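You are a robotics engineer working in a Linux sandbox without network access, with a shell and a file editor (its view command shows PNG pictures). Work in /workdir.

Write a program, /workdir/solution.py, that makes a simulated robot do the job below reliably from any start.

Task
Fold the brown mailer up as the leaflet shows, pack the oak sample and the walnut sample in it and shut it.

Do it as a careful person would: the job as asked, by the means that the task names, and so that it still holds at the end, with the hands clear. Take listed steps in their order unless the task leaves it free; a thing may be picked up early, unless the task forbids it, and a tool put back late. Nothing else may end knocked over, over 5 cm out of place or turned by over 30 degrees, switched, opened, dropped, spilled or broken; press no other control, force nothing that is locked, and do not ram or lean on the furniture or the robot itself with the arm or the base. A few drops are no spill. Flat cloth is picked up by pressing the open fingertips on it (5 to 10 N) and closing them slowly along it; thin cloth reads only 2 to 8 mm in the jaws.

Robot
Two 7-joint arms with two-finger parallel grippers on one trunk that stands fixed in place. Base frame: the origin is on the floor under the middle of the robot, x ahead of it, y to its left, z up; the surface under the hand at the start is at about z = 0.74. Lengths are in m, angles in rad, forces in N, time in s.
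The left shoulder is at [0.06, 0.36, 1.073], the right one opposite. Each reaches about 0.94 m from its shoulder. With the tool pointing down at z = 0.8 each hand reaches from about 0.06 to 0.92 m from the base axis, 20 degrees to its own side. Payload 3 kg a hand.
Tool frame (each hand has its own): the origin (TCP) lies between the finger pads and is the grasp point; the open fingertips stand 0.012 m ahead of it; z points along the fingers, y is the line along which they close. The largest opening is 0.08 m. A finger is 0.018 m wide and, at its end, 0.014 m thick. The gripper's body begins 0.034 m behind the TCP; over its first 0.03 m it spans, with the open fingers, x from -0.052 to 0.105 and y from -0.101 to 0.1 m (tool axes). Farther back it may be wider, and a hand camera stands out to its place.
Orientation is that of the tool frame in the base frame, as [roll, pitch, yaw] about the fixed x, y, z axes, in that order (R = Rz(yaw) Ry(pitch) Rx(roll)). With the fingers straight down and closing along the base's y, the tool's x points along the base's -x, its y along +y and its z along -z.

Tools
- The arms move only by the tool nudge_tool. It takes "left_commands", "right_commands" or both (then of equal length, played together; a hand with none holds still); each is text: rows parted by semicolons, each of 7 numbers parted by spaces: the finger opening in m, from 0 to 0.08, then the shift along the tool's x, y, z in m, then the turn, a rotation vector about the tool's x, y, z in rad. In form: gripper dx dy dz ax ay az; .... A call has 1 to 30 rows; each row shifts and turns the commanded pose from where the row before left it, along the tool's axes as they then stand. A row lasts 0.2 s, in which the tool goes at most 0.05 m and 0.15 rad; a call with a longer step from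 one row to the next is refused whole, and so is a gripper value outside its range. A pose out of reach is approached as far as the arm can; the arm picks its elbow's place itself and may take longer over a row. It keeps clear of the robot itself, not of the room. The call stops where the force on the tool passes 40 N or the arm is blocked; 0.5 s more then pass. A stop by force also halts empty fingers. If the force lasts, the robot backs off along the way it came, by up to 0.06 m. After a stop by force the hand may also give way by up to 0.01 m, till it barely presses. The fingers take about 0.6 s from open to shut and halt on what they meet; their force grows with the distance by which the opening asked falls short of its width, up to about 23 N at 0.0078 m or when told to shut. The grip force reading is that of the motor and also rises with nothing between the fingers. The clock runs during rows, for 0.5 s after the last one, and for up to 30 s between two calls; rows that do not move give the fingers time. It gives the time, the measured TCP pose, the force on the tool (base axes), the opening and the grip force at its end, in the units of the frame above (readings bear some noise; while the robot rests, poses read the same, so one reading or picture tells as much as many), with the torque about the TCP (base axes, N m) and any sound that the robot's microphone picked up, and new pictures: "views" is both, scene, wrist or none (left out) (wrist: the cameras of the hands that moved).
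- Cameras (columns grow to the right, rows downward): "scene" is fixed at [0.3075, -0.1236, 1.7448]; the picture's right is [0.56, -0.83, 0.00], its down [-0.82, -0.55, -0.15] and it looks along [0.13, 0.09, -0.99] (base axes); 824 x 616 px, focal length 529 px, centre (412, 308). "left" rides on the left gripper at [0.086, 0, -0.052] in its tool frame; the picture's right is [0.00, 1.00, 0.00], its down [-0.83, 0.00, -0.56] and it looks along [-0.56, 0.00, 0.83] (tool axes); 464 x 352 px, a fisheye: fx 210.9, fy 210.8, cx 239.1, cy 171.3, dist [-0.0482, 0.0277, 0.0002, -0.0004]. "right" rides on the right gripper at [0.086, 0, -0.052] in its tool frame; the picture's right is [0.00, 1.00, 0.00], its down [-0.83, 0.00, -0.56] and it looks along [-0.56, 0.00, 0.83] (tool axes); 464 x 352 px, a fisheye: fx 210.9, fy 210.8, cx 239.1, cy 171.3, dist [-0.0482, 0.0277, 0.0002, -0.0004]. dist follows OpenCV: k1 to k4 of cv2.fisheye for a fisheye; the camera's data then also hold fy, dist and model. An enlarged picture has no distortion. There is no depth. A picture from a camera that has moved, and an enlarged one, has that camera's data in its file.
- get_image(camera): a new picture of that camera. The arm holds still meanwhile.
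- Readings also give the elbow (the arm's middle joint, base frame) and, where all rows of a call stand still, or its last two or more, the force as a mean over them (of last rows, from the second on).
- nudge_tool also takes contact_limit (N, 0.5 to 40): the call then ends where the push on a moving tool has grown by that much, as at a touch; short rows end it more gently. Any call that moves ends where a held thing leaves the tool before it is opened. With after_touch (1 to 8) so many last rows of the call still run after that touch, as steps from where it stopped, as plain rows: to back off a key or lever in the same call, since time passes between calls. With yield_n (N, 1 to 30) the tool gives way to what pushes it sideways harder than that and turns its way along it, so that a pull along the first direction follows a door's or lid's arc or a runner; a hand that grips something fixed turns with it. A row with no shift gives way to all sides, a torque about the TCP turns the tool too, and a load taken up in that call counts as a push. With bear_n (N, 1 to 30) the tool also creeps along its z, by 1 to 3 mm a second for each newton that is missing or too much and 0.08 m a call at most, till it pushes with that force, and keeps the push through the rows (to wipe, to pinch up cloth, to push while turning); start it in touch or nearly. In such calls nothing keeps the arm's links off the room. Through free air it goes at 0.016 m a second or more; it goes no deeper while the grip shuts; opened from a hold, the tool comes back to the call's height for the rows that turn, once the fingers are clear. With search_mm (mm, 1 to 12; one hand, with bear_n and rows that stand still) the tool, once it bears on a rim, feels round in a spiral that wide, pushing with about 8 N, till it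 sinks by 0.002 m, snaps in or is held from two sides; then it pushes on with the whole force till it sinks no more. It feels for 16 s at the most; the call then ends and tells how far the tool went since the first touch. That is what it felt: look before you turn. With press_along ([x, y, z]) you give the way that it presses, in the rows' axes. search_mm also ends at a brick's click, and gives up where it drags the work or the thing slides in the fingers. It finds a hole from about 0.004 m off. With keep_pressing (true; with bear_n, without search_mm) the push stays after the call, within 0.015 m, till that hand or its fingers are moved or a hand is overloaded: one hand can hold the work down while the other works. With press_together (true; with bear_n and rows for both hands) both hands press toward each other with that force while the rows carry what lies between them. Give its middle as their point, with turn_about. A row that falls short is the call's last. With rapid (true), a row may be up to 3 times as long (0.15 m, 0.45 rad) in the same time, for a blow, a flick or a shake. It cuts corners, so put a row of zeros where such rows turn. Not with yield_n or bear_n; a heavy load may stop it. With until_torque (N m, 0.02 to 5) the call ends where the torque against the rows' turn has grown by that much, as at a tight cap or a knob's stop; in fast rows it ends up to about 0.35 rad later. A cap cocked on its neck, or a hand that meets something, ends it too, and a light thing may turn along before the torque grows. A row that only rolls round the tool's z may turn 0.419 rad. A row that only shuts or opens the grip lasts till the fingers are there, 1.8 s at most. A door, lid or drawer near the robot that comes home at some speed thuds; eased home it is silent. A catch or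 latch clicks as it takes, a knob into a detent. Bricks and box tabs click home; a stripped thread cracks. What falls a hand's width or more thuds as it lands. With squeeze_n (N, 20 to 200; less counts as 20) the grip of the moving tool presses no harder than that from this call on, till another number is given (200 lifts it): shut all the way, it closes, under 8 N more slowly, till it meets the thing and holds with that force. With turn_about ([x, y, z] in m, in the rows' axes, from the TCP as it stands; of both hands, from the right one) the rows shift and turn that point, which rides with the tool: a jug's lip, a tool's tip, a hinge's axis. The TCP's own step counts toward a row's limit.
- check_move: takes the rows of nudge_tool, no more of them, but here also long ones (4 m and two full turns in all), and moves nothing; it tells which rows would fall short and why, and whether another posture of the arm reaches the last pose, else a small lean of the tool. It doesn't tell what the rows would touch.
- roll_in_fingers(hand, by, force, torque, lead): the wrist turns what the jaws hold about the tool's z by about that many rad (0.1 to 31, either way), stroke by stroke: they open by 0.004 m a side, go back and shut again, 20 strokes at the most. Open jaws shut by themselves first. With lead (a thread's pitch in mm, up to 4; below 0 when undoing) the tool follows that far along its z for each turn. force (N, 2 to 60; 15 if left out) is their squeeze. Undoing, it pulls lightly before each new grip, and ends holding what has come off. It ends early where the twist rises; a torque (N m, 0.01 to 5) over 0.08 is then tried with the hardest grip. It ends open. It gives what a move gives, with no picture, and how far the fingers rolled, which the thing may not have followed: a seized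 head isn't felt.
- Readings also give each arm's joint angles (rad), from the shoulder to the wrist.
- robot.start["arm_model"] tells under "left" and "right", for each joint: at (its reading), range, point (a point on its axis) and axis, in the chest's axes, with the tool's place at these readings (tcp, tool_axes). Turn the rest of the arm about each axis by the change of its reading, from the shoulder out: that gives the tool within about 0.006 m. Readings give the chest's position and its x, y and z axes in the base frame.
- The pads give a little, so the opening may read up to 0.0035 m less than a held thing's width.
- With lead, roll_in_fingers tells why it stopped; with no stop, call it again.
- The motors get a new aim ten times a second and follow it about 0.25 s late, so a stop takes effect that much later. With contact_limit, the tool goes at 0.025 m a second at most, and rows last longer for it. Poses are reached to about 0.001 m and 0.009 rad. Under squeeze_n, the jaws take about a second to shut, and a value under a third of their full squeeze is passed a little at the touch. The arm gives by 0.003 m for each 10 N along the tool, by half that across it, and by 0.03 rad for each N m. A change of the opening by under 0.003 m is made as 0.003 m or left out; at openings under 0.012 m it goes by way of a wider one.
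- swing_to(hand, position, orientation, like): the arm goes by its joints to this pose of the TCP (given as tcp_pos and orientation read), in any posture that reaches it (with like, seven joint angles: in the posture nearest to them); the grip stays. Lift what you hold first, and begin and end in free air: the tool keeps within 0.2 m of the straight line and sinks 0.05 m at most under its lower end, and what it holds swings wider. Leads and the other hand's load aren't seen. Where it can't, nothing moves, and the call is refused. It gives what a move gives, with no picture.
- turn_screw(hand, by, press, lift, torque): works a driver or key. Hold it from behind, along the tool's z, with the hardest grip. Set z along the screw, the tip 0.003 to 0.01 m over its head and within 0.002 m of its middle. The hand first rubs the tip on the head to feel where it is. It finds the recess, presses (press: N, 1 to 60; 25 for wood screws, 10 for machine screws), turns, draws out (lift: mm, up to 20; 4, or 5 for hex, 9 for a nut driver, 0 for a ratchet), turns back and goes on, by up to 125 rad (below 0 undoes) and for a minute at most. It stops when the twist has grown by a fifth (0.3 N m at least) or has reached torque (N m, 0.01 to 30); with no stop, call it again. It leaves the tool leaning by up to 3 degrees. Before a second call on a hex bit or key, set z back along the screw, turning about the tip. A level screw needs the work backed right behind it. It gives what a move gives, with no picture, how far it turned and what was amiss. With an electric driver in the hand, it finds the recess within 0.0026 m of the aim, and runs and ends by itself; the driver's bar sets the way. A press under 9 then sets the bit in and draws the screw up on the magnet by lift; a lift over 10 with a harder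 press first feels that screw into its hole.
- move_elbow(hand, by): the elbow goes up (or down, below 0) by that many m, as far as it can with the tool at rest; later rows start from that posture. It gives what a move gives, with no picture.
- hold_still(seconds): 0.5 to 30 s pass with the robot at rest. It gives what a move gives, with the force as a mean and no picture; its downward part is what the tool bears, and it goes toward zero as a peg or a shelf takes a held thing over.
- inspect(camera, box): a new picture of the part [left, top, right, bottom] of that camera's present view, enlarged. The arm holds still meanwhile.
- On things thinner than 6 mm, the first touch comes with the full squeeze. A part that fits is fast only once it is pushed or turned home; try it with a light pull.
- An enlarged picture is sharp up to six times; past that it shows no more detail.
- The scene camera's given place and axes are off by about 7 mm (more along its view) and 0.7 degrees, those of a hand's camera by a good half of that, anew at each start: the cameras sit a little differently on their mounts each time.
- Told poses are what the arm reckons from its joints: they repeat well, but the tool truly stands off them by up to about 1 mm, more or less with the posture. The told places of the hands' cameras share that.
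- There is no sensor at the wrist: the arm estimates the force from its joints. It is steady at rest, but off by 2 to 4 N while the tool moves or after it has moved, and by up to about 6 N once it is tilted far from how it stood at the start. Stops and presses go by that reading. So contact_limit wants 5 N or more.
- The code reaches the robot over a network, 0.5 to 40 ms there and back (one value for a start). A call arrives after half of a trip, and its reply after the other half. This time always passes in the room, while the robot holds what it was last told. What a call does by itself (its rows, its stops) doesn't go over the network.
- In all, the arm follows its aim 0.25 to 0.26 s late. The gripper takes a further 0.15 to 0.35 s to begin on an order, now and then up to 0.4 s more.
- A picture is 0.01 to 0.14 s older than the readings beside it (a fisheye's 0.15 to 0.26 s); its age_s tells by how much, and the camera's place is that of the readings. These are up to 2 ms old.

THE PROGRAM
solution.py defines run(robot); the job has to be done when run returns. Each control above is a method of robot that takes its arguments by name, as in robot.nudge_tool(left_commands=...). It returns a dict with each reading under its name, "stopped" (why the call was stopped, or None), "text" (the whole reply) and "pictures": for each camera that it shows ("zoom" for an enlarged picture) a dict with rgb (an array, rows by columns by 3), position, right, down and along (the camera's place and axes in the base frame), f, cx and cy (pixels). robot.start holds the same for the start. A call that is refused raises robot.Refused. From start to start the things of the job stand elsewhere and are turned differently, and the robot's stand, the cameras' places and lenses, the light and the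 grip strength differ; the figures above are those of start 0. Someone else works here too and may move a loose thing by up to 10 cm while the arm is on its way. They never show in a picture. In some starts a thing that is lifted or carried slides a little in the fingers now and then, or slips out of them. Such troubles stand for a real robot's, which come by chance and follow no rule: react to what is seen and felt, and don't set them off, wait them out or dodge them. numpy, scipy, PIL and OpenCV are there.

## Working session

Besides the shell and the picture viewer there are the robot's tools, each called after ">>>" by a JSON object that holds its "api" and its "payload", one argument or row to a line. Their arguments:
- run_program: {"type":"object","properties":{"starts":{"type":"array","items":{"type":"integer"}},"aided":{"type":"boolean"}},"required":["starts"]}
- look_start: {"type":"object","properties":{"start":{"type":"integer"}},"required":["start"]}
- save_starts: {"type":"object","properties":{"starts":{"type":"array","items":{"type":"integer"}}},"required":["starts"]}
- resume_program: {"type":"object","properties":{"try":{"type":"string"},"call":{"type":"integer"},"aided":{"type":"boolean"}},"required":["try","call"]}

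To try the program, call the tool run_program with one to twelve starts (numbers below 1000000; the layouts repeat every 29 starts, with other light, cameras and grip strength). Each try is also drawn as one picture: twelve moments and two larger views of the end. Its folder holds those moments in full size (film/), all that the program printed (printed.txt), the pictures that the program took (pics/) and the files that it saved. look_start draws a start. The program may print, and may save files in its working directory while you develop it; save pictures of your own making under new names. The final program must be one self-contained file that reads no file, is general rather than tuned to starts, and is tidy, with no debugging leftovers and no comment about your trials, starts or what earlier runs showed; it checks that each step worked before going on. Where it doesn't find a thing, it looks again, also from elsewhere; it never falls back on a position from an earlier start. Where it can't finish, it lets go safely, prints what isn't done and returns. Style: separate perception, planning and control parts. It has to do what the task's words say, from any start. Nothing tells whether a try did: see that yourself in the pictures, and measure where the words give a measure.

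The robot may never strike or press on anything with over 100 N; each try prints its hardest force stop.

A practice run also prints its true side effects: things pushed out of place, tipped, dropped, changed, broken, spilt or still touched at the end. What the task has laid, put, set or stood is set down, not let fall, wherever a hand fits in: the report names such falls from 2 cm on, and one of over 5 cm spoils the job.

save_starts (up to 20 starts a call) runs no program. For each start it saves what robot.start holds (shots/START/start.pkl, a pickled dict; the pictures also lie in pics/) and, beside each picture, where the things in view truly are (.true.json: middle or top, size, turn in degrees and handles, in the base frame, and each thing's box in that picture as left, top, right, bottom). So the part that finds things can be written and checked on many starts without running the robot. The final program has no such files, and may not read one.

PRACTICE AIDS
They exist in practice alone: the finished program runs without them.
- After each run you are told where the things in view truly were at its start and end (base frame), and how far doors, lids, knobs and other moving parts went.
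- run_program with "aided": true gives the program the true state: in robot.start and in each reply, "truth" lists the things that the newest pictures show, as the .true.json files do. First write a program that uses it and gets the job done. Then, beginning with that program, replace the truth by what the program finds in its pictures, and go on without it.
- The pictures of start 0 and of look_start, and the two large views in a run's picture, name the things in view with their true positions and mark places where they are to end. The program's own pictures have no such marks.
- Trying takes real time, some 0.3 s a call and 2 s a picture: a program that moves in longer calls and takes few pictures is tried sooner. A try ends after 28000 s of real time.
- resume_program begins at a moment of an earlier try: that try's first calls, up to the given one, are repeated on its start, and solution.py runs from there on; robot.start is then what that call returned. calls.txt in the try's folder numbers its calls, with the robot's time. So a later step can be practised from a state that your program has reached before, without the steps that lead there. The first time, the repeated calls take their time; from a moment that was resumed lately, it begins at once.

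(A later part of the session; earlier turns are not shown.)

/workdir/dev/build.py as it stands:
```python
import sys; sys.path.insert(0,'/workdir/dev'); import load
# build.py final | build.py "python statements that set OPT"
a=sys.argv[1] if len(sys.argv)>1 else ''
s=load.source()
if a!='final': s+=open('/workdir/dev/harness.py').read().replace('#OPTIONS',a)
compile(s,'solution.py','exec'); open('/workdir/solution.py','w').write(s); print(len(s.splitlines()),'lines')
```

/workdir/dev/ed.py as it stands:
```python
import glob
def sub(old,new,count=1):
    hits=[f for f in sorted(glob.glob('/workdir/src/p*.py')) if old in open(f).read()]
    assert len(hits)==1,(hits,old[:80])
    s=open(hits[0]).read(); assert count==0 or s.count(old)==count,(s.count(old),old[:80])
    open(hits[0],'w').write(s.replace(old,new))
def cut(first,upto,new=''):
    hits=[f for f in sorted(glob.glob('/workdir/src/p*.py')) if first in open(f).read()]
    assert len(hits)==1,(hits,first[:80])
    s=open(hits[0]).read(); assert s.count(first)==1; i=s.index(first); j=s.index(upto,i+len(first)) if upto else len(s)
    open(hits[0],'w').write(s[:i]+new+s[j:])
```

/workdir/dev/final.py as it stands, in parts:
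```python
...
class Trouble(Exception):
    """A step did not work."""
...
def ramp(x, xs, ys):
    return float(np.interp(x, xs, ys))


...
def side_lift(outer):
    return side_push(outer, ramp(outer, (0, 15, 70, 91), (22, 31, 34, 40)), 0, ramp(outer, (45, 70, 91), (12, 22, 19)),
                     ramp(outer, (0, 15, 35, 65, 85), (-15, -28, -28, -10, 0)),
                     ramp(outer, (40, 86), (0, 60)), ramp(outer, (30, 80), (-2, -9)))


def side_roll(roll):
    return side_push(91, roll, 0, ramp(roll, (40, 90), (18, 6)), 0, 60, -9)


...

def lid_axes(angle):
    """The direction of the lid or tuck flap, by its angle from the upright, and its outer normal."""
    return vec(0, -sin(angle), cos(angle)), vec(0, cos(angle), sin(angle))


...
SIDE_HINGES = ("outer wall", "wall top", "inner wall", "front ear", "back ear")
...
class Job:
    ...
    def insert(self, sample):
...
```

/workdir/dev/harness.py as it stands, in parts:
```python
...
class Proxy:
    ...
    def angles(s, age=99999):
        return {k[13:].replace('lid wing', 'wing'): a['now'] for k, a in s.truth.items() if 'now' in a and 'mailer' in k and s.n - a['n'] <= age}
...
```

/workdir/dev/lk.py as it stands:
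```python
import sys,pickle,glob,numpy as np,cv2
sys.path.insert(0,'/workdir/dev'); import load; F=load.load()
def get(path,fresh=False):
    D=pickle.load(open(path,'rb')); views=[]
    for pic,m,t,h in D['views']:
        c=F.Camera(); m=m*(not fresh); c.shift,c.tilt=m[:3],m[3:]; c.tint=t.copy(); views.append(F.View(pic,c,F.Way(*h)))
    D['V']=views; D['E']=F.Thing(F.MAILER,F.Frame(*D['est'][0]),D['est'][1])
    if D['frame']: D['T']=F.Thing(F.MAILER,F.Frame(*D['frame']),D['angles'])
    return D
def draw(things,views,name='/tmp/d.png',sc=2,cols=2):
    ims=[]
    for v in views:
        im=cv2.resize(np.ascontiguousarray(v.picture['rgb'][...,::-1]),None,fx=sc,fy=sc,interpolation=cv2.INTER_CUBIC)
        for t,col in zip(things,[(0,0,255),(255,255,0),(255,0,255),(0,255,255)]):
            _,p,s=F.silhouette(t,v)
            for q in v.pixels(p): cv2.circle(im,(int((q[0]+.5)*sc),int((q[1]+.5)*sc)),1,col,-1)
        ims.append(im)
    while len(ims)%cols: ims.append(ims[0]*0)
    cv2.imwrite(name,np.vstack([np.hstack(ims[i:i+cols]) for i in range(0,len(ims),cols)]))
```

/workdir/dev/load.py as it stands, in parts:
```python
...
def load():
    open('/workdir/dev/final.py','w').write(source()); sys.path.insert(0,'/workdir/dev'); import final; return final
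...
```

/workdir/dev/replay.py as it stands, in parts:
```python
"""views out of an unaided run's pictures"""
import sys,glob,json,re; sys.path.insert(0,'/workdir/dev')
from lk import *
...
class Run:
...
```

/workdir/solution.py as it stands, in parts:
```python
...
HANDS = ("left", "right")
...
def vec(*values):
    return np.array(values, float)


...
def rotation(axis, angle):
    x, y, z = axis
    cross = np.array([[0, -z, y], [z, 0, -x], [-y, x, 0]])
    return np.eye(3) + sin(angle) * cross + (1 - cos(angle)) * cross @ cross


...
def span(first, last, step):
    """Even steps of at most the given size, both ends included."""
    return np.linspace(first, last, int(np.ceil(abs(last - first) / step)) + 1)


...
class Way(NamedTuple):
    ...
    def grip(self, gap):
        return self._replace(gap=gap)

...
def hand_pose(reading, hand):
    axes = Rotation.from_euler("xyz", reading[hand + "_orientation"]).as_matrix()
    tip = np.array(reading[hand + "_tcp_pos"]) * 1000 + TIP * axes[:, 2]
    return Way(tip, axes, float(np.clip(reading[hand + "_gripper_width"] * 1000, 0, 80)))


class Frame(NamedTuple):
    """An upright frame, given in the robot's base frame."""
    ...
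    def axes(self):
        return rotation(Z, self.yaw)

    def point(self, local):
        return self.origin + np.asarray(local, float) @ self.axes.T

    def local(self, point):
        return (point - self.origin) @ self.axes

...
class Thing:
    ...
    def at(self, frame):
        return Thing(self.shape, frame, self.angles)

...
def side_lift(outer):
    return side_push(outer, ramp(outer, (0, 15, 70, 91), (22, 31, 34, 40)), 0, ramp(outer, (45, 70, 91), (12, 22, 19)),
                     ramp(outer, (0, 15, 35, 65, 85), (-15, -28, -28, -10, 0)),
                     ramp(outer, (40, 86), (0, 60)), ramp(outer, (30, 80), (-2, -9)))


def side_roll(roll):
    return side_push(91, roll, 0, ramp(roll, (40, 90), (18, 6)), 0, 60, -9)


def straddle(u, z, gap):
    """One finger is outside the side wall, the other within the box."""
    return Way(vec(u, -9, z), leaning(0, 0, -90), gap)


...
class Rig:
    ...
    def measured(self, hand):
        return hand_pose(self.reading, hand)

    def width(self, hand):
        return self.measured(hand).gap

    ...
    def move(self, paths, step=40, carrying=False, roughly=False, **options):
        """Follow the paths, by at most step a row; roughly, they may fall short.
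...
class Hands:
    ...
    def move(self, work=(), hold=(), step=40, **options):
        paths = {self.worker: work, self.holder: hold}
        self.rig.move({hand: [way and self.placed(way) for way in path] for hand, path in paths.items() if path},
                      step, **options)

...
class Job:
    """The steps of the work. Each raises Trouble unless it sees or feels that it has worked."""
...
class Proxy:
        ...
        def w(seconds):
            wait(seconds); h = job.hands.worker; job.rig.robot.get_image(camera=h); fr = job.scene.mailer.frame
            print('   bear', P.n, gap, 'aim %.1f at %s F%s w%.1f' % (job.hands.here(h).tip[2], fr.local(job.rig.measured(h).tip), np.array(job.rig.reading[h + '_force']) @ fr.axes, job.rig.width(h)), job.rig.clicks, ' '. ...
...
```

>>> {"api": "resume_program", "payload": {
  "try": "122_start1458",
  "call": 241,
  "aided": true
}}

```text
start 1458: the program ran to its end; ended at 518 s after 60 calls; force stops 0; side effects: none; picture: runs/124_start1458/film.png
truly, at the start (base frame, m): brown mailer middle [0.462, 0.221, 0.741], turned -7.0 degrees; oak sample middle [0.429, -0.012, 0.748], turned 146.0 degrees; brown mailer inside top [0.463, 0.225, 0.743], turned -7.0 degrees; walnut sample middle [0.481, -0.163, 0.748], turned -159.0 degrees; brown mailer lid middle [0.483, 0.392, 0.741], turned to -0.0 degrees (shut 90.0, open 0.0); brown mailer back wall middle [0.473, 0.307, 0.741], turned to -0.0 degrees (shut 90.0, open 0.0); brown mailer right lid wing middle [0.586, 0.38, 0.741], turned to 0.0 degrees (shut 90.0, open 0.0); brown mailer tuck flap middle [0.492, 0.473, 0.741], turned to -0.0 degrees (shut 90.0, open 0.0); brown mailer left lid wing middle [0.379, 0.405,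 0.741], turned to 0.0 degrees (shut 90.0, open 0.0); brown mailer right back ear middle [0.586, 0.292, 0.741], turned to 0.0 degrees (shut 90.0, open 0.0); brown mailer left back ear middle [0.358, 0.319, 0.741], turned to 0.0 degrees (shut 90.0, open 0.0); end bracket middle [0.525, -0.288, 0.757], turned 5.0 degrees; brown mailer right outer wall middle [0.585, 0.206, 0.741], turned to -0.0 degrees (shut 90.0, open 0.0); brown mailer left outer wall middle [0.339, 0.235, 0.741], turned to -0.0 degrees (shut 90.0, open 0.0); brown mailer right wall top middle [0.619, 0.202, 0.741], turned to 0.0 degrees (shut 90.0, open 0.0); brown mailer left wall top middle [0.306, 0.239, 0.741], turned to -0.0 degrees (shut 90.0, open 0.0)
truly, at the end (base frame, m): brown mailer middle [0.521, 0.099, 0.741], turned -91.0 degrees; oak sample middle [0.66, -0.184, 0.748], turned 146.0 degrees; brown mailer inside top [0.525, 0.099, 0.743], turned -91.0 degrees; walnut sample middle [0.385, -0.201, 0.748], turned -159.0 degrees; brown mailer tuck flap middle [0.564, 0.098, 0.938], turned to 0.5 degrees (shut 90.0, open 0.0); brown mailer right lid wing middle [0.572, -0.006, 0.858], turned to -0.2 degrees (shut 90.0, open 0.0); brown mailer right wall top middle [0.52, 0.008, 0.803], turned to 88.7 degrees (shut 90.0, open 0.0); brown mailer left lid wing middle [0.574, 0.203, 0.858], turned to 0.0 degrees (shut 90.0, open 0.0); brown mailer lid middle [0.573, 0.098, 0.857], turned to 8.4 degrees (shut 90.0, open 0.0); brown mailer right outer wall middle [0.52, 0.005, 0.772], turned to 89.5 degrees (shut 90.0, open 0.0); brown mailer right inner wall middle [0.52, 0.012, 0.773], turned to 90.6 degrees (shut 90.0, open 0.0); brown mailer left front ear middle [0.49, 0.191, 0.771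], turned to 84.1 degrees (shut 90.0, open 0.0); brown mailer left inner wall middle [0.523, 0.29, 0.742], turned to 0.3 degrees (shut 90.0, open 0.0); brown mailer left wall top middle [0.522, 0.256, 0.742], turned to -0.3 degrees (shut 90.0, open 0.0); brown mailer left back ear middle [0.554, 0.191, 0.772], turned to 82.9 degrees (shut 90.0, open 0.0); brown mailer left outer wall middle [0.522, 0.223, 0.742], turned to 0.1 degrees (shut 90.0, open 0.0)
truly, parts that move: brown mailer lid turns from 90 (shut) to 0 (open) degrees: -0 at the start, -0 to 26.4 on the way, 8.4 at the end; brown mailer back wall turns from 90 (shut) to 0 (open) degrees: -0 at the start, -0.5 to 143.8 on the way, 88 at the end; brown mailer right lid wing turns from 90 (shut) to 0 (open) degrees: 0 at the start, -0.2 to 0.1 on the way, -0.2 at the end; brown mailer tuck flap turns from 90 (shut) to 0 (open) degrees: -0 at the start, -20.4 to 43.4 on the way, 0.5 at the end; brown mailer left lid wing turns from 90 (shut) to 0 (open) degrees: 0 at the start, 0 to 0 on the way, 0 at the end; brown mailer right back ear turns from 90 (shut) to 0 (open) degrees: 0 at the start, -17 to 143.9 on the way, 89.5 at the end; brown mailer left back ear turns from 90 (shut) to 0 (open) degrees: 0 at the start, -17 to 142.6 on the way, 82.9 at the end; brown mailer right outer wall turns from 90 (shut) to 0 (open) degrees: -0 at the start, -0.6 to 90.5 on the way, 89.5 at the end
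7] F[ 2.6 -0.1 10.8] r [85.7 -9.2 24.4] F[-1.2  0.3  2.2] bw=86 fw=89 lbe=83 lfe=84 rbe=89 rfe=90 riw=79 row=89 rwt=86
     272 l [-43.8 -57.3  35.6] F[2.5 0.9 9.5] r [90.2 -8.6 25.8] F[ 1.7 -1.1  3. ] bw=86 fw=89 lbe=83 lfe=84 rbe=90 rfe=90 riw=106 row=90 rwt=75
     273 l [-43.9 -57.3  35.6] F[ 1.6 -0.2 12.1] r [90.  -8.6 25.8] F[2.6 0.2 3.8] bw=86 fw=89 lbe=83 lfe=84 rbe=90 rfe=90 riw=106 row=90 rwt=75
     274 l [-44.  -57.3  35.6] F[2.  1.2 7.5] r [89.9 -8.6 25.8] F[2.2 0.3 2. ] bw=86 fw=89 lbe=83 lfe=84 rbe=90 rfe=90 riw=106 row=90 rwt=75
     275 l [-44.  -57.3  35.6] F[1.7 1.4 6.6] r [89.4 -8.6 25.6] F[ 6.1 -2.5 14.2] bw=86 fw=89 lbe=83 lfe=84 rbe=90 rfe=90 riw=106 row=90 rwt=74
     276 l [-44.  -57.4  35.6] F[0.5 1.  8.9] r [89.3 -8.5 25.6] F[ 6.2 -2.  20.9] bw=86 fw=89 lbe=83 lfe=84 rbe=90 rfe=90 riw=106 row=90 rwt=74
     277 l [-44.  -57.4  35.6] F[ 0.4  0.1 11.8] r [89.3 -8.5 25.5] F[ 8.3 -3.8 28.5] bw=86 fw=89 lbe=83 lfe=84 rbe=90 rfe=90 riw=106 row=90 rwt=75
   bear 279 0 aim 12.5 at [89.2 -8.4 25.4] F[ 8.8 -4.4 29.6] w9.1 0 riw=105 rwt=76 fw=89 bw=86 row=90
     280 l [-44.1 -57.4  35.5] F[0.6 0.2 9.3] r [89.2 -8.4 25.3] F[ 4.   0.6 12.3] bw=86 fw=89 lbe=83 lfe=84 rbe=90 rfe=90 riw=104 row=90 rwt=76
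     281 l [-44.1 -57.3  35.5] F[0.7 0.  9.9] r [89.5 -8.5 25.3] F[2.2 2.5 5.3] bw=86 fw=89 lbe=83 lfe=84 rbe=90 rfe=90 riw=104 row=90 rwt=76
     282 l [-44.1 -57.3  35.5] F[ 0.4 -1.1 13.2] r [89.6 -8.7 25.4] F[0.3 0.7 0.3] bw=86 fw=89 lbe=83 lfe=84 rbe=90 rfe=90 riw=101 row=90 rwt=78
     283 l [-44.1 -57.3  35.5] F[ 1.9 -0.4  9.8] r [89.7 -8.7 25.4] F[0.2 0.8 0.5] bw=86 fw=89 lbe=83 lfe=84 rbe=90 rfe=90 riw=101 row=90 rwt=78
     284 l [-44.1 -57.3  35.4] F[1.2 0.7 7.4] r [89.9 -9.8 20.2] F[0.4 1.3 0.9] bw=86 fw=89 lbe=83 lfe=84 rbe=90 rfe=90 riw=100 row=90 rwt=79
     285 l [-44.1 -57.3  35.4] F[1.6 1.  6.8] r [89.9 -9.7 20.3] F[0.4 1.3 0.9] bw=86 fw=89 lbe=83 lfe=84 rbe=90 rfe=90 riw=100 row=90 rwt=79
     286 l [-44.1 -57.3  35.4] F[0.4 0.1 9.8] r [89.9 -9.7 20.3] F[0.5 1.3 0.9] bw=86 fw=89 lbe=83 lfe=84 rbe=90 rfe=90 riw=100 row=90 rwt=79
   note 287 heard: click, click
   bear 292 12 aim 9.2 at [87.9 -9.  17.1] F[ 7.9 -6.6 26.6] w12.2 2 riw=91 rwt=89 fw=89 bw=88 row=90
   follow 301 True sup 0.97 err [ 0.9 -1.   0. ] -0.3
   follow 301 True sup 0.97 err [ 0.9 -1.   0. ] -0.3
roll the right wall in n301 t518 real950 True at [519.8  97.9 269.3] err [ 0.9 -1.   0. ] -0.3 | bw=88 fw=89 lbe=83 lfe=84 lid=8 rbe=90 rfe=90 riw=91 row=90 rwt=89
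```

```bash
cd /workdir && head -16 runs/124_start1458/printed.txt | cut -c1-190; cat > dev/probe2.py <<'E'


def run(robot):
    np.set_printoptions(precision=1, suppress=True, linewidth=200)
    r = robot.start
    print(r['stopped'])
    T = {}
    for cam in ('right', 'left', 'scene'):
        t = robot.get_image(camera=cam).get('truth') or []
        if isinstance(t, dict): t = t.get('things', t)
        T.update({a['name']: a for a in t})
    m = T['brown mailer']; fr = Frame(vec(m['centre'][0] * 1e3, m['centre'][1] * 1e3, 740.3), m['yaw']); print(fr)
    for h in HANDS: print(h, fr.local(hand_pose(r, h).tip), hand_pose(r, h).gap, np.array(r[h + '_force']) @ fr.axes, np.array(r[h + '_ft_torque']) @ fr.axes)
    print({k[13:]: a['now'] for k, a in T.items() if 'now' in a and abs(a['now']) > 1})
    print({k[13:]: fr.local(np.array(a['centre']) * 1e3) for k, a in T.items() if 'right' in k})
E
python3 dev/build.py final; cat dev/probe2.py >> solution.py
```

```text
   follow 247 True sup 0.97 err [ 0.9 -0.3  0. ] 0.1
   read 262 right outer wall 78 true 76.5 
     265 l [-45.1 -57.3  36. ] F[-1.7 -1.7 14.1] r [70.2 -9.1 48. ] F[1.4 1.8 1.8] bw=85 fw=89 lbe=83 lfe=84 lid=11 rbe=91 rfe=89 riw=16 row=89 rwt=95
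     266 l [-45.  -57.3  36. ] F[-0.9 -0.4  9.2] r [72.6 -9.1 37.2] F[-0.2  2.2  2.8] bw=86 fw=89 lbe=83 lfe=84 lid=11 rbe=90 rfe=89 riw=29 row=89 rwt=98
     267 l [-44.9 -57.3  36. ] F[-1.4 -0.8 11.1] r [75.9 -9.2 27.9] F[-0.3  0.1  1.1] bw=86 fw=89 lbe=83 lfe=84 lid=11 rbe=90 rfe=89 riw=43 row=89 rwt=98
     268 l [-44.9 -57.4  36. ] F[-1.2 -2.4 14.7] r [76.  -8.8 24.3] F[1.1 0.9 1.3] bw=86 fw=89 lbe=83 lfe=84 lid=11 rbe=90 rfe=89 riw=46 row=89 rwt=98
     269 l [-45.  -57.5  35.6] F[-1.4 -0.9 11.2] r [78.6 -9.1 23.6] F[-1.9  1.   1.1] bw=86 fw=89 lbe=83 lfe=84 lid=11 rbe=90 rfe=90 riw=52 row=90 rwt=99
     270 l [-44.7 -57.5  35.6] F[ 0.1 -1.9 12.4] r [82.5 -9.2 23.5] F[ 0.  -0.9  1.9] bw=86 fw=89 lbe=83 lfe=84 lid=11 rbe=90 rfe=90 riw=62 row=90 rwt=98
     271 l [-43.5 -57.4  35.7] F[ 2.6 -0.1 10.8] r [85.7 -9.2 24.4] F[-1.2  0.3  2.2] bw=86 fw=89 lbe=83 lfe=84 rbe=89 rfe=90 riw=79 row=89 rwt=86
     272 l [-43.8 -57.3  35.6] F[2.5 0.9 9.5] r [90.2 -8.6 25.8] F[ 1.7 -1.1  3. ] bw=86 fw=89 lbe=83 lfe=84 rbe=90 rfe=90 riw=106 row=90 rwt=75
     273 l [-43.9 -57.3  35.6] F[ 1.6 -0.2 12.1] r [90.  -8.6 25.8] F[2.6 0.2 3.8] bw=86 fw=89 lbe=83 lfe=84 rbe=90 rfe=90 riw=106 row=90 rwt=75
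     274 l [-44.  -57.3  35.6] F[2.  1.2 7.5] r [89.9 -8.6 25.8] F[2.2 0.3 2. ] bw=86 fw=89 lbe=83 lfe=84 rbe=90 rfe=90 riw=106 row=90 rwt=75
     275 l [-44.  -57.3  35.6] F[1.7 1.4 6.6] r [89.4 -8.6 25.6] F[ 6.1 -2.5 14.2] bw=86 fw=89 lbe=83 lfe=84 rbe=90 rfe=90 riw=106 row=90 rwt=74
     276 l [-44.  -57.4  35.6] F[0.5 1.  8.9] r [89.3 -8.5 25.6] F[ 6.2 -2.  20.9] bw=86 fw=89 lbe=83 lfe=84 rbe=90 rfe=90 riw=106 row=90 rwt=74
     277 l [-44.  -57.4  35.6] F[ 0.4  0.1 11.8] r [89.3 -8.5 25.5] F[ 8.3 -3.8 28.5] bw=86 fw=89 lbe=83 lfe=84 rbe=90 rfe=90 riw=106 row=90 rwt=75
   bear 279 0 aim 12.5 at [89.2 -8.4 25.4] F[ 8.8 -4.4 29.6] w9.1 0 riw=105 rwt=76 fw=89 bw=86 row=90
2036 lines
```

>>> {"api": "resume_program", "payload": {
  "try": "122_start1458",
  "call": 267,
  "aided": true
}}

```text
start 1458: the program ran to its end; ended at 480 s after 3 calls; force stops 0; side effects: mailer front is still touched; mailer right inner is still touched; picture: runs/125_start1458/film.png
truly, at the start (base frame, m): brown mailer middle [0.462, 0.221, 0.741], turned -7.0 degrees; oak sample middle [0.429, -0.012, 0.748], turned 146.0 degrees; brown mailer inside top [0.463, 0.225, 0.743], turned -7.0 degrees; walnut sample middle [0.481, -0.163, 0.748], turned -159.0 degrees; brown mailer lid middle [0.483, 0.392, 0.741], turned to -0.0 degrees (shut 90.0, open 0.0); brown mailer back wall middle [0.473, 0.307, 0.741], turned to -0.0 degrees (shut 90.0, open 0.0); brown mailer right lid wing middle [0.586, 0.38, 0.741], turned to 0.0 degrees (shut 90.0, open 0.0); brown mailer tuck flap middle [0.492, 0.473, 0.741], turned to -0.0 degrees (shut 90.0, open 0.0); brown mailer left lid wing middle [0.379, 0.405, 0.741], turned to 0.0 degrees (shut 90.0, open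 0.0); brown mailer right back ear middle [0.586, 0.292, 0.741], turned to 0.0 degrees (shut 90.0, open 0.0); brown mailer left back ear middle [0.358, 0.319, 0.741], turned to 0.0 degrees (shut 90.0, open 0.0); end bracket middle [0.525, -0.288, 0.757], turned 5.0 degrees; brown mailer right outer wall middle [0.585, 0.206, 0.741], turned to -0.0 degrees (shut 90.0, open 0.0); brown mailer left outer wall middle [0.339, 0.235, 0.741], turned to -0.0 degrees (shut 90.0, open 0.0); brown mailer right wall top middle [0.619, 0.202, 0.741], turned to 0.0 degrees (shut 90.0, open 0.0); brown mailer left wall top middle [0.306, 0.239, 0.741], turned to -0.0 degrees (shut 90.0, open 0.0)
truly, at the end (base frame, m): brown mailer middle [0.52, 0.1, 0.742], turned -92.0 degrees; oak sample middle [0.66, -0.184, 0.748], turned 146.0 degrees; walnut sample middle [0.385, -0.201, 0.748], turned -159.0 degrees; brown mailer right inner wall middle [0.517, 0.03, 0.776], turned to 48.4 degrees (shut 90.0, open 0.0); brown mailer right outer wall middle [0.517, 0.007, 0.772], turned to 89.8 degrees (shut 90.0, open 0.0); brown mailer right wall top middle [0.517, 0.01, 0.802], turned to 98.5 degrees (shut 90.0, open 0.0); brown mailer left front ear middle [0.491, 0.193, 0.771], turned to 84.1 degrees (shut 90.0, open 0.0); brown mailer front wall middle [0.463, 0.102, 0.772], turned to 89.2 degrees (shut 90.0, open 0.0); brown mailer left back ear middle [0.557, 0.192, 0.772], turned to 82.9 degrees (shut 90.0, open 0.0); brown mailer back wall middle [0.578, 0.098, 0.772], turned to 86.0 degrees (shut 90.0, open 0.0); brown mailer left outer wall middle [0.524, 0.224, 0.742], turned to 0.1 degrees (shut 90.0, open 0.0); brown mailer right lid wing middle [0.57, -0.006, 0.858],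 turned to 0.1 degrees (shut 90.0, open 0.0); brown mailer lid middle [0.574, 0.098, 0.857], turned to 10.9 degrees (shut 90.0, open 0.0); brown mailer left wall top middle [0.525, 0.258, 0.742], turned to -0.3 degrees (shut 90.0, open 0.0); brown mailer left lid wing middle [0.577, 0.203, 0.858], turned to 0.0 degrees (shut 90.0, open 0.0); brown mailer left inner wall middle [0.526, 0.291, 0.742], turned to 0.3 degrees (shut 90.0, open 0.0)
truly, parts that move: brown mailer lid turns from 90 (shut) to 0 (open) degrees: -0 at the start, -0 to 10.9 on the way, 10.9 at the end; brown mailer back wall turns from 90 (shut) to 0 (open) degrees: -0 at the start, -0 to 88.8 on the way, 86 at the end; brown mailer right lid wing turns from 90 (shut) to 0 (open) degrees: 0 at the start, 0 to 0.1 on the way, 0.1 at the end; brown mailer tuck flap turns from 90 (shut) to 0 (open) degrees: -0 at the start, -0 to 2.2 on the way, 2.2 at the end; brown mailer left lid wing turns from 90 (shut) to 0 (open) degrees: 0 at the start, 0 to 0 on the way, 0 at the end; brown mailer right back ear turns from 90 (shut) to 0 (open) degrees: 0 at the start, 0 to 90.6 on the way, 89.5 at the end; brown mailer left back ear turns from 90 (shut) to 0 (open) degrees: 0 at the start, 0 to 83 on the way, 82.9 at the end; brown mailer right outer wall turns from 90 (shut) to 0 (open) degrees: -0 at the start, -0 to 89.8 on the way, 89.8 at the end
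None
Frame(origin=array([520. , 100. , 740.3]), yaw=-92.0)
left [-44.7 -57.5  35.4] 3.0 [-0.1 -2.6 15.2] [-0.1 -0.1 -0.2]
right [78.9 -8.  21.5] 38.800000000000004 [ 0.3 -0.9  1.9] [-0.   0.2  0.1]
{'right inner wall': 48.4, 'right outer wall': 89.8, 'right front ear': 89.5, 'right wall top': 98.5, 'right back ear': 89.5, 'left front ear': 84.1, 'front wall': 89.2, 'left back ear': 82.9, 'back wall': 86.0, 'lid': 10.9}
{'right inner wall': array([70.1, -0.6, 35.7]), 'right outer wall': array([93. ,  0.2, 31.7]), 'right front ear': array([ 90.2, -31.9,  30.7]), 'right wall top': array([90. ,  0.1, 61.7]), 'right back ear': array([89.9, 33.2, 31.7]), 'right lid wing': array([104.2,  53.7, 117.7])}
```

```bash
cd /workdir && sed -n 1,3p runs/122_start1458/calls.txt; grep -E "^(26[3-9]|27[0-2]) " runs/122_start1458/calls.txt; cat runs/125_start1458/calls.txt | tail -5; ls runs/122_start1458/pics | sed -n 1,400p | tr '\n' ' ' | cut -c1-200; python3 - <<'E'
import sys; sys.path.insert(0,'/workdir/dev')
from replay import *
R=Run('122_start1458'); ns=[249,264,276,282,297,316,331]
ims=[cv2.imread(R.B[n]) for n in ns if n in R.B]
R2=Run('122_start1467'); ims.append(cv2.imread(R2.B[222]))
for im,n in zip(ims,ns+['1467']): cv2.putText(im,str(n),(4,16),0,.6,(0,255,255),2)
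while len(ims)%4: ims.append(ims[0]*0)
cv2.imwrite('/tmp/a.png',np.vstack([np.hstack(ims[i:i+4]) for i in range(0,len(ims),4)]))
E
```

```text
1 1.3 s nudge_tool
2 2.6 s swing_to
3 4.0 s swing_to
263 474.8 s hold_still
264 474.8 s get_image
265 476.7 s nudge_tool
266 478.0 s nudge_tool
267 480.0 s nudge_tool
268 481.3 s nudge_tool
269 483.3 s nudge_tool
270 485.2 s nudge_tool
271 487.2 s nudge_tool
272 489.0 s swing_to
266 477.4 s nudge_tool
267 479.4 s nudge_tool
268 479.4 s get_image
269 479.5 s get_image
270 479.5 s get_image
000_left.json 000_left.png 000_right.json 000_right.png 000_scene.json 000_scene.png 006_left.json 006_left.png 007_right.json 007_right.png 016_left.json 016_left.png 017_right.json 017_right.png 024
```

>>> {"api": "resume_program", "payload": {
  "try": "122_start1458",
  "call": 268,
  "aided": true
}}

```text
start 1458: the program ran to its end; ended at 481 s after 3 calls; force stops 0; side effects: mailer front is still touched; mailer right inner is still touched; picture: runs/126_start1458/film.png
truly, at the start (base frame, m): brown mailer middle [0.462, 0.221, 0.741], turned -7.0 degrees; oak sample middle [0.429, -0.012, 0.748], turned 146.0 degrees; brown mailer inside top [0.463, 0.225, 0.743], turned -7.0 degrees; walnut sample middle [0.481, -0.163, 0.748], turned -159.0 degrees; brown mailer lid middle [0.483, 0.392, 0.741], turned to -0.0 degrees (shut 90.0, open 0.0); brown mailer back wall middle [0.473, 0.307, 0.741], turned to -0.0 degrees (shut 90.0, open 0.0); brown mailer right lid wing middle [0.586, 0.38, 0.741], turned to 0.0 degrees (shut 90.0, open 0.0); brown mailer tuck flap middle [0.492, 0.473, 0.741], turned to -0.0 degrees (shut 90.0, open 0.0); brown mailer left lid wing middle [0.379, 0.405,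 0.741], turned to 0.0 degrees (shut 90.0, open 0.0); brown mailer right back ear middle [0.586, 0.292, 0.741], turned to 0.0 degrees (shut 90.0, open 0.0); brown mailer left back ear middle [0.358, 0.319, 0.741], turned to 0.0 degrees (shut 90.0, open 0.0); end bracket middle [0.525, -0.288, 0.757], turned 5.0 degrees; brown mailer right outer wall middle [0.585, 0.206, 0.741], turned to -0.0 degrees (shut 90.0, open 0.0); brown mailer left outer wall middle [0.339, 0.235, 0.741], turned to -0.0 degrees (shut 90.0, open 0.0); brown mailer right wall top middle [0.619, 0.202, 0.741], turned to 0.0 degrees (shut 90.0, open 0.0); brown mailer left wall top middle [0.306, 0.239, 0.741], turned to -0.0 degrees (shut 90.0, open 0.0)
truly, at the end (base frame, m): brown mailer middle [0.52, 0.1, 0.742], turned -92.0 degrees; oak sample middle [0.66, -0.184, 0.748], turned 146.0 degrees; brown mailer inside top [0.524, 0.1, 0.743], turned -92.0 degrees; walnut sample middle [0.385, -0.201, 0.748], turned -159.0 degrees; brown mailer right inner wall middle [0.517, 0.024, 0.81], turned to 26.6 degrees (shut 90.0, open 0.0); brown mailer right wall top middle [0.516, -0.008, 0.802], turned to 68.8 degrees (shut 90.0, open 0.0); brown mailer left front ear middle [0.491, 0.193, 0.771], turned to 84.1 degrees (shut 90.0, open 0.0); brown mailer front wall middle [0.463, 0.102, 0.772], turned to 89.2 degrees (shut 90.0, open 0.0); brown mailer right outer wall middle [0.516, -0.002, 0.771], turned to 73.7 degrees (shut 90.0, open 0.0); brown mailer right front ear middle [0.485, 0.01, 0.771], turned to 88.1 degrees (shut 90.0, open 0.0); brown mailer right back ear middle [0.551, 0.008, 0.773], turned to 87.1 degrees (shut 90.0, open 0.0); brown mailer right lid wing middle [0.571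, -0.006, 0.858], turned to 0.1 degrees (shut 90.0, open 0.0); brown mailer left back ear middle [0.557, 0.192, 0.773], turned to 82.9 degrees (shut 90.0, open 0.0); brown mailer left outer wall middle [0.524, 0.224, 0.742], turned to 0.1 degrees (shut 90.0, open 0.0); brown mailer lid middle [0.575, 0.098, 0.857], turned to 10.9 degrees (shut 90.0, open 0.0); brown mailer back wall middle [0.579, 0.098, 0.772], turned to 85.5 degrees (shut 90.0, open 0.0)
truly, parts that move: brown mailer lid turns from 90 (shut) to 0 (open) degrees: -0 at the start, -0 to 10.9 on the way, 10.9 at the end; brown mailer back wall turns from 90 (shut) to 0 (open) degrees: -0 at the start, -0 to 86 on the way, 85.5 at the end; brown mailer right lid wing turns from 90 (shut) to 0 (open) degrees: 0 at the start, 0 to 0.1 on the way, 0.1 at the end; brown mailer tuck flap turns from 90 (shut) to 0 (open) degrees: -0 at the start, -0 to 2.2 on the way, 2.2 at the end; brown mailer left lid wing turns from 90 (shut) to 0 (open) degrees: 0 at the start, 0 to 0 on the way, 0 at the end; brown mailer right back ear turns from 90 (shut) to 0 (open) degrees: 0 at the start, 0 to 87.1 on the way, 87.1 at the end; brown mailer left back ear turns from 90 (shut) to 0 (open) degrees: 0 at the start, 0 to 82.9 on the way, 82.9 at the end; brown mailer right outer wall turns from 90 (shut) to 0 (open) degrees: -0 at the start, -0 to 89.8 on the way, 73.7 at the end
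None
Frame(origin=array([520. , 100. , 740.3]), yaw=-92.0)
left [-44.6 -57.5  35.4] 3.0 [ 0.  -1.1 12.8] [-0.  -0.2 -0.2]
right [78.9 -8.6 76.7] 38.4 [ 1.1  0.3 -0.1] [ 0.1  0.1 -0.1]
{'right inner wall': 26.6, 'right wall top': 68.8, 'left front ear': 84.1, 'front wall': 89.2, 'right outer wall': 73.7, 'right front ear': 88.1, 'left back ear': 82.9, 'lid': 10.9, 'back wall': 85.5, 'right back ear': 87.1}
{'right inner wall': array([76.1, -0.3, 69.7]), 'right wall top': array([108.1,  -0.2,  61.7]), 'right outer wall': array([102.1,  -0.4,  30.7]), 'right front ear': array([ 91.2, -31.8,  30.7]), 'right lid wing': array([104.2,  54.7, 117.7]), 'right back ear': array([90.9, 34.2, 32.7])}
```

```bash
cd /workdir && grep -h -B0 "   stop .*passed its limit" runs/*/printed.txt /dev/null | wc -l; grep "   stop .*passed its limit" runs/*/printed.txt | sed -E 's/q\[[^]]*\]//g; s/runs\///; s/\/printed.txt//; s/the force on the tool passed its limit//; s/\(the readings.*r( |e|s)? l/ l/' | grep -E "[rl] \[ ?-? ?(6|7|8|9)[0-9]\.[0-9 ] +-? ?(7|8|9|10)\.[0-9 ]" | cut -c1-190 | tail -22; grep "Could not roll" runs/1[01]*/printed.txt runs/09*/printed.txt | cut -c1-150
```

```text
26
095_start11:   stop 268 stopped in row 2 (left hand):  at 40 N (the readings l [-46.  -56.9  35.9] F[4.  3.  2.2]  r [88.9 -8.5 24.7] F[-1.7  0.2 -0.9] 
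runs/112_start892/printed.txt:Could not roll the right wall in: the tabs did not click
runs/090_start11/printed.txt:Could not roll the right wall in: the tabs did not click
runs/091_start11/printed.txt:Could not roll the right wall in: stopped in row 6 (right hand): the force on the tool passed its limit at 40 N (the read
runs/095_start11/printed.txt:Could not roll the right wall in: stopped in row 2 (left hand): the force on the tool passed its limit at 40 N (the readi
runs/095_start11/printed.txt:Could not roll the right wall in: the tabs did not click
runs/095_start11/printed.txt:Could not roll the right wall in: the tabs did not click
runs/095_start11/printed.txt:Could not roll the right wall in: the tabs did not click
```

View /tmp/a.png

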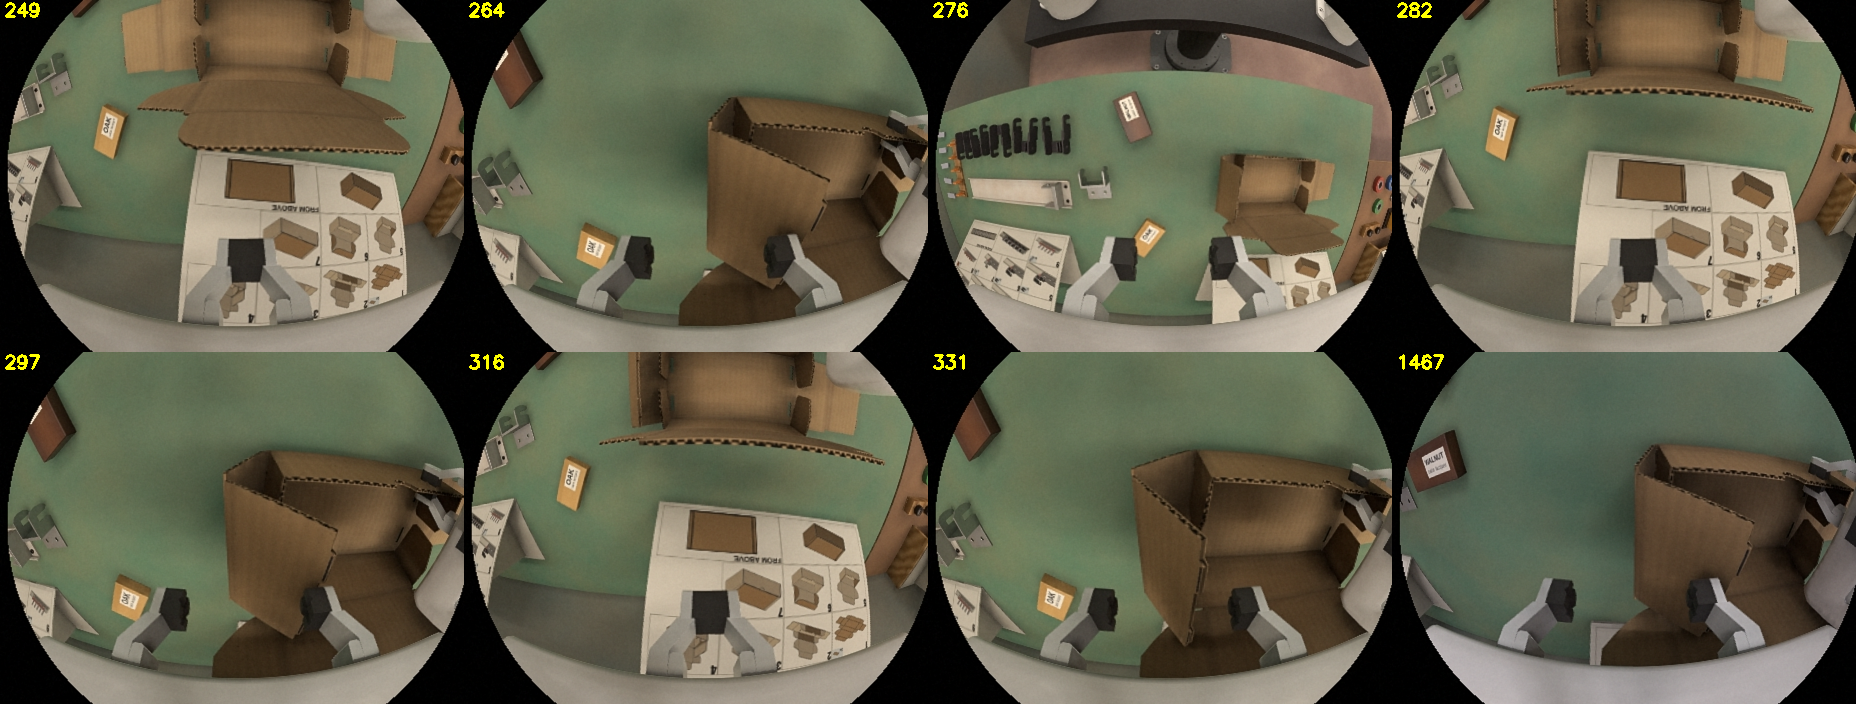

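```bash
cd /workdir && cat > dev/probe3.py <<'E'


def run(robot):
    np.set_printoptions(precision=1, suppress=True, linewidth=200)
    import pickle
    S = pickle.load(open('/workdir/dev/state_1458.pkl', 'rb'))
    class P:
        start = {**S['start'], **robot.start}; Refused = robot.Refused
        def __getattr__(s, k): return getattr(robot, k)
    job = Job(P()); hands, rig, sc = job.hands, job.rig, job.scene
    h = rig.aim['right']; w = side_lift(90)
    R = h.axes @ w.axes.T; yaw = np.degrees(np.arctan2(R[1, 0], R[0, 0])); base = Frame(h.tip - rotation(Z, yaw) @ w.tip, yaw); print(base)
    rig.aim['right'] = h.grip(60); rig.aim['left'] = rig.aim['left'].grip(0)
    def truth():
        T = {}
        for cam in ('right', 'left'):
            t = robot.get_image(camera=cam).get('truth') or []
            if isinstance(t, dict): t = t.get('things', t)
            T.update({a['name']: a for a in t})
        return {''.join(x[0] for x in k[13:].split()): round(a['now']) for k, a in T.items() if 'now' in a and abs(a['now']) > 1 and 'left' not in k}, T.get('brown mailer', {}).get('centre')
    call = rig.call
    def logged(control, **k):
        s = call(control, **k)
        if s: print('  STOP', s[:80], *['%s %s F%s' % (q[0], base.local(rig.measured(q).tip), np.array(rig.reading[q + '_force']) @ base.axes) for q in HANDS], rig.width('right'), truth())
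        return s
    rig.call = logged
    rng = np.random.default_rng(1)
    sc.mailer = sc.mailer.at(base)
    hands.move([side_roll(a) for a in span(50, 90, 10)], step=10)
    for i in range(40):
        off = rng.uniform(-1, 1, 4) * (3, 2, 1, 1) * (i > 0) - (1, 0, 0, 0)
        sc.mailer = sc.mailer.at(Frame(base.point(off[:3]), base.yaw + off[3]))
        try:
            hands.move([straddle(78, 58, 60), straddle(78, 50, 60)], step=6)
            hands.move([straddle(96 - gap / 2, z, gap)
                        for z, gap in ((46, 50), (40, 50), (35, 44), (30, 44), (26, 38), (22, 38))], step=6)
            f = np.array(rig.reading['right_force']) @ base.axes
            if np.linalg.norm(f) > 6 or i % 10 == 0: print(i, off, f, truth())
            hands.move([straddle(71, 40, 50), straddle(78, 50, 60)], step=6)
        except Trouble as t:
            print(i, off, 'TROUBLE', str(t)[:40])
            hands.move([straddle(78, 55, 60)] * 3, step=6)
E
python3 dev/build.py final; cat dev/probe3.py >> solution.py
```

```text
2036 lines
```

>>> {"api": "resume_program", "payload": {
  "try": "122_start1458",
  "call": 263,
  "aided": true
}}

```text
start 1458: the program ran to its end; ended at 689 s after 146 calls; force stops 1, the hardest at 45 N; side effects: mailer front is still touched; mailer right roll is still touched; picture: runs/127_start1458/film.png
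truly, at the start (base frame, m): brown mailer middle [0.462, 0.221, 0.741], turned -7.0 degrees; oak sample middle [0.429, -0.012, 0.748], turned 146.0 degrees; brown mailer inside top [0.463, 0.225, 0.743], turned -7.0 degrees; walnut sample middle [0.481, -0.163, 0.748], turned -159.0 degrees; brown mailer lid middle [0.483, 0.392, 0.741], turned to -0.0 degrees (shut 90.0, open 0.0); brown mailer back wall middle [0.473, 0.307, 0.741], turned to -0.0 degrees (shut 90.0, open 0.0); brown mailer right lid wing middle [0.586, 0.38, 0.741], turned to 0.0 degrees (shut 90.0, open 0.0); brown mailer tuck flap middle [0.492, 0.473, 0.741], turned to -0.0 degrees (shut 90.0, open 0.0); brown mailer left lid wing middle [0.379, 0.405, 0.741], turned to 0.0 degrees (shut 90.0, open 0.0); brown mailer right back ear middle [0.586, 0.292, 0.741], turned to 0.0 degrees (shut 90.0, open 0.0); brown mailer left back ear middle [0.358, 0.319, 0.741], turned to 0.0 degrees (shut 90.0, open 0.0); end bracket middle [0.525, -0.288, 0.757], turned 5.0 degrees; brown mailer right outer wall middle [0.585, 0.206, 0.741], turned to -0.0 degrees (shut 90.0, open 0.0); brown mailer left outer wall middle [0.339, 0.235, 0.741], turned to -0.0 degrees (shut 90.0, open 0.0); brown mailer right wall top middle [0.619, 0.202, 0.741], turned to 0.0 degrees (shut 90.0, open 0.0); brown mailer left wall top middle [0.306, 0.239, 0.741], turned to -0.0 degrees (shut 90.0, open 0.0)
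truly, at the end (base frame, m): brown mailer middle [0.521, 0.101, 0.742], turned -91.0 degrees; oak sample middle [0.66, -0.184, 0.748], turned 146.0 degrees; brown mailer inside top [0.525, 0.101, 0.743], turned -91.0 degrees; walnut sample middle [0.385, -0.201, 0.748], turned -159.0 degrees; brown mailer right inner wall middle [0.519, 0.022, 0.82], turned to 73.3 degrees (shut 90.0, open 0.0); brown mailer right wall top middle [0.518, -0.005, 0.805], turned to 5.5 degrees (shut 90.0, open 0.0); brown mailer right outer wall middle [0.518, 0.002, 0.772], turned to 78.1 degrees (shut 90.0, open 0.0); brown mailer right front ear middle [0.487, 0.012, 0.771], turned to 88.4 degrees (shut 90.0, open 0.0); brown mailer front wall middle [0.464, 0.103, 0.772], turned to 88.8 degrees (shut 90.0, open 0.0); brown mailer left front ear middle [0.491, 0.195, 0.771], turned to 84.0 degrees (shut 90.0, open 0.0); brown mailer right back ear middle [0.554, 0.009, 0.773], turned to 87.2 degrees (shut 90.0, open 0.0); brown mailer right lid wing middle [0.579, -0.005, 0.858], turned to 0.1 degrees (shut 90.0, open 0.0); brown mailer left back ear middle [0.559, 0.193, 0.773], turned to 82.9 degrees (shut 90.0, open 0.0); brown mailer left outer wall middle [0.524, 0.225, 0.742], turned to 0.7 degrees (shut 90.0, open 0.0); brown mailer back wall middle [0.581, 0.1, 0.772], turned to 83.0 degrees (shut 90.0, open 0.0); brown mailer lid middle [0.582, 0.1, 0.857], turned to 10.3 degrees (shut 90.0, open 0.0)
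truly, parts that move: brown mailer lid turns from 90 (shut) to 0 (open) degrees: -0 at the start, -0 to 10.9 on the way, 10.3 at the end; brown mailer back wall turns from 90 (shut) to 0 (open) degrees: -0 at the start, -0 to 88.8 on the way, 83 at the end; brown mailer right lid wing turns from 90 (shut) to 0 (open) degrees: 0 at the start, 0 to 0.1 on the way, 0.1 at the end; brown mailer tuck flap turns from 90 (shut) to 0 (open) degrees: -0 at the start, -0 to 2.2 on the way, 2.2 at the end; brown mailer left lid wing turns from 90 (shut) to 0 (open) degrees: 0 at the start, 0 to 0 on the way, 0 at the end; brown mailer right back ear turns from 90 (shut) to 0 (open) degrees: 0 at the start, 0 to 92.7 on the way, 87.2 at the end; brown mailer left back ear turns from 90 (shut) to 0 (open) degrees: 0 at the start, 0 to 83 on the way, 82.9 at the end; brown mailer right outer wall turns from 90 (shut) to 0 (open) degrees: -0 at the start, -0 to 90.4 on the way, 78.1 at the end
Frame(origin=array([520.1,  97.3, 740.6]), yaw=np.float64(-91.92535603496609))
0 [-1.  0. -0.  0.] [-0.5 -0.   2.4] ({'riw': 50, 'row': 90, 'rfe': 90, 'rwt': 96, 'rbe': 90, 'fw': 89, 'bw': 85, 'l': 11}, [0.52, 0.1, 0.741])
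  STOP stopped in row 7 (right hand): the held thing left the tool; the commanded pose  l [-48.  -57.6  34.7] F[ 3.1 -0.8  1.2] r [ 72.9 -10.   21. ] F[1.  1.1 1.7] 38.0 ({'riw': 47, 'row': 90, 'rfe': 90, 'rwt': 98, 'rbe': 90, 'fw': 89, 'bw': 86, 'l': 11}, [0.52, 0.101, 0.742])
10 [-0.2  1.4  0.2 -0.5] [0.2 0.4 2.3] ({'riw': 50, 'row': 90, 'rfe': 90, 'rwt': 97, 'rbe': 90, 'fw': 89, 'bw': 86}, [0.52, 0.1, 0.742])
20 [-0.  -1.   0.5 -0.6] [1.3 1.3 1.4] ({'riw': 49, 'row': 90, 'rfe': 90, 'rwt': 97, 'rbe': 90, 'fw': 89, 'bw': 86}, [0.52, 0.1, 0.742])
24 [-3.4  0.5 -0.2  0.5] [4.1 0.7 4.6] ({'riw': 49, 'row': 90, 'rfe': 90, 'rwt': 96, 'rbe': 90, 'fw': 89, 'bw': 85, 'l': 10}, [0.521, 0.102, 0.742])
30 [-0.5  1.4  0.5 -0.3] [1.5 0.7 1.6] ({'riw': 49, 'row': 90, 'rfe': 90, 'rwt': 96, 'rbe': 90, 'fw': 89, 'bw': 85, 'l': 10}, [0.52, 0.1, 0.742])
32 [-2.3 -0.7 -0.4  0.2] [ 4.9 -0.   4.4] ({'riw': 49, 'row': 90, 'rfe': 90, 'rwt': 98, 'rbe': 90, 'fw': 89, 'bw': 86}, [0.521, 0.102, 0.742])
35 [-3.5 -0.  -0.6 -0.7] [ 5.2 -0.5  3. ] ({'riw': 48, 'row': 90, 'rfe': 90, 'rwt': 97, 'rbe': 90, 'fw': 89, 'bw': 86}, [0.521, 0.102, 0.742])
36 [-1.   1.1 -0.4  0.5] [-1.1 -0.4 10.2] ({'riw': 135, 'row': 87, 'rfe': 89, 'rwt': -3, 'rbe': 89, 'fw': 88, 'bw': 86, 'l': 10}, [0.522, 0.102, 0.742])
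  STOP stopped in row 7 (right hand): the force on the tool passed its limit at 45 N (t l [-49.2 -57.3  35.1] F[-0.3  1.4  0.1] r [ 70.  -10.   43.6] F[4.6 1.2 0.7] 44.8 ({'riw': 126, 'rwt': -46, 'row': 89, 'rfe': 89, 'fw': 89, 'rbe': 89, 'bw': 85, 'l': 10}, [0.521, 0.102, 0.742])
37 [-0.8 -1.4  0.9 -0.2] TROUBLE stopped in row 7 (right hand): the force
38 [-2.2  1.4 -0.8  0.5] [ 9.9 -1.1  8.7] ({'row': 79, 'rfe': 88, 'riw': 124, 'rwt': -24, 'rbe': 88, 'fw': 89, 'bw': 84}, [0.521, 0.104, 0.742])
39 [-2.9 -0.4 -0.5  0.7] [11.2  1.9 11.3] ({'row': 81, 'rfe': 89, 'riw': 130, 'rwt': -30, 'rbe': 88, 'fw': 89, 'bw': 83}, [0.521, 0.103, 0.742])
```

```bash
cd /workdir && python3 - <<'E'
import sys; sys.path.insert(0,'dev')
from ed import *
sub("ramp(outer, (45, 70, 91), (12, 22, 19)),","ramp(outer, (40, 70, 91), (12, 27, 29)),")
sub("ramp(roll, (40, 90), (18, 6)), 0, 60, -9)","ramp(roll, (40, 90), (28, 12)), 0, 60, -9)")
sub('''        hands.move([straddle(78, 58, 60), straddle(78, 50, 60)], step=6)
        hands.move([straddle(96 - gap / 2, z, gap)
                    for z, gap in ((46, 50), (40, 50), (35, 44), (30, 44), (26, 38), (22, 38))], step=6)
        hands.move([straddle(95 - gap / 2, 22, gap) for gap in (30, 30, 22, 22, 14, 14)])
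''','''        hands.move([straddle(*pose) for pose in CURL], step=6)
        hands.move([straddle(95 - gap / 2, 22, gap) for gap in (30, 30, 22, 22, 14, 14)])
''')
sub('''def lid_axes(angle):''','''# The straddles that turn the inner wall into the box. The jaws narrow before each descent, or they slip off its end.
CURL = [(84, 58, 60), (84, 52, 60), *[(84, 52, 48)] * 3, (72, 50, 48), (72, 41, 48),
        *[(75, 39, 42)] * 2, (75, 31, 42), *[(78, 29, 36)] * 2, (78, 22, 36)]


def lid_axes(angle):''')
E
cat >> dev/harness.py <<'E'
def roll_log(job, P, aborts):
    """print the truth after the moves of the roll; aborts: for each attempt, the index of the move after the look at which to give up"""
    roll, mv, look = job.roll_side_wall, job.hands.move, job.scene.look; st = dict(k=None, ab=None, side=1)
    def show(tag):
        h = job.hands.worker; P.get_image(camera=h); fr = job.scene.mailer.frame; a = P.angles(1)
        return '%s:%s' % (tag, '/'.join('%.0f' % a.get('%s %s' % (h, k), np.nan) for k in SIDE_HINGES[:3]))
    def r(side):
        st.update(k=None, ab=aborts.pop(0) if aborts else None, out=[])
        try: return roll(side)
        finally: print('   roll', side, P.n, *st['out'], 'bw', P.angles().get('back wall')); st['k'] = None
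    def lk(hands=HANDS):
        v = look(hands)
        if len(hands) == 1 and 'out' in st: st['k'] = 0; st['out'].append(show('look'))
        elif 'out' in st and st['k'] is None and not st['out']: st['out'].append(show('start'))
        return v
    def m(*a, **k):
        mv(*a, **k)
        if st['k'] is not None and st['k'] < 3:
            st['k'] += 1; st['out'].append(show(st['k']))
            if st['k'] == st['ab']: raise Trouble('injected')
    job.roll_side_wall, job.hands.move, job.scene.look = r, m, lk
E
python3 dev/build.py "OPT.update(verbose=0,dump=False,resume='/workdir/dev/state_1458.pkl',until='roll the left',hook=lambda j,P: roll_log(j,P,[2,2,3,None,3,2,None]))"
```

```text
2227 lines
```

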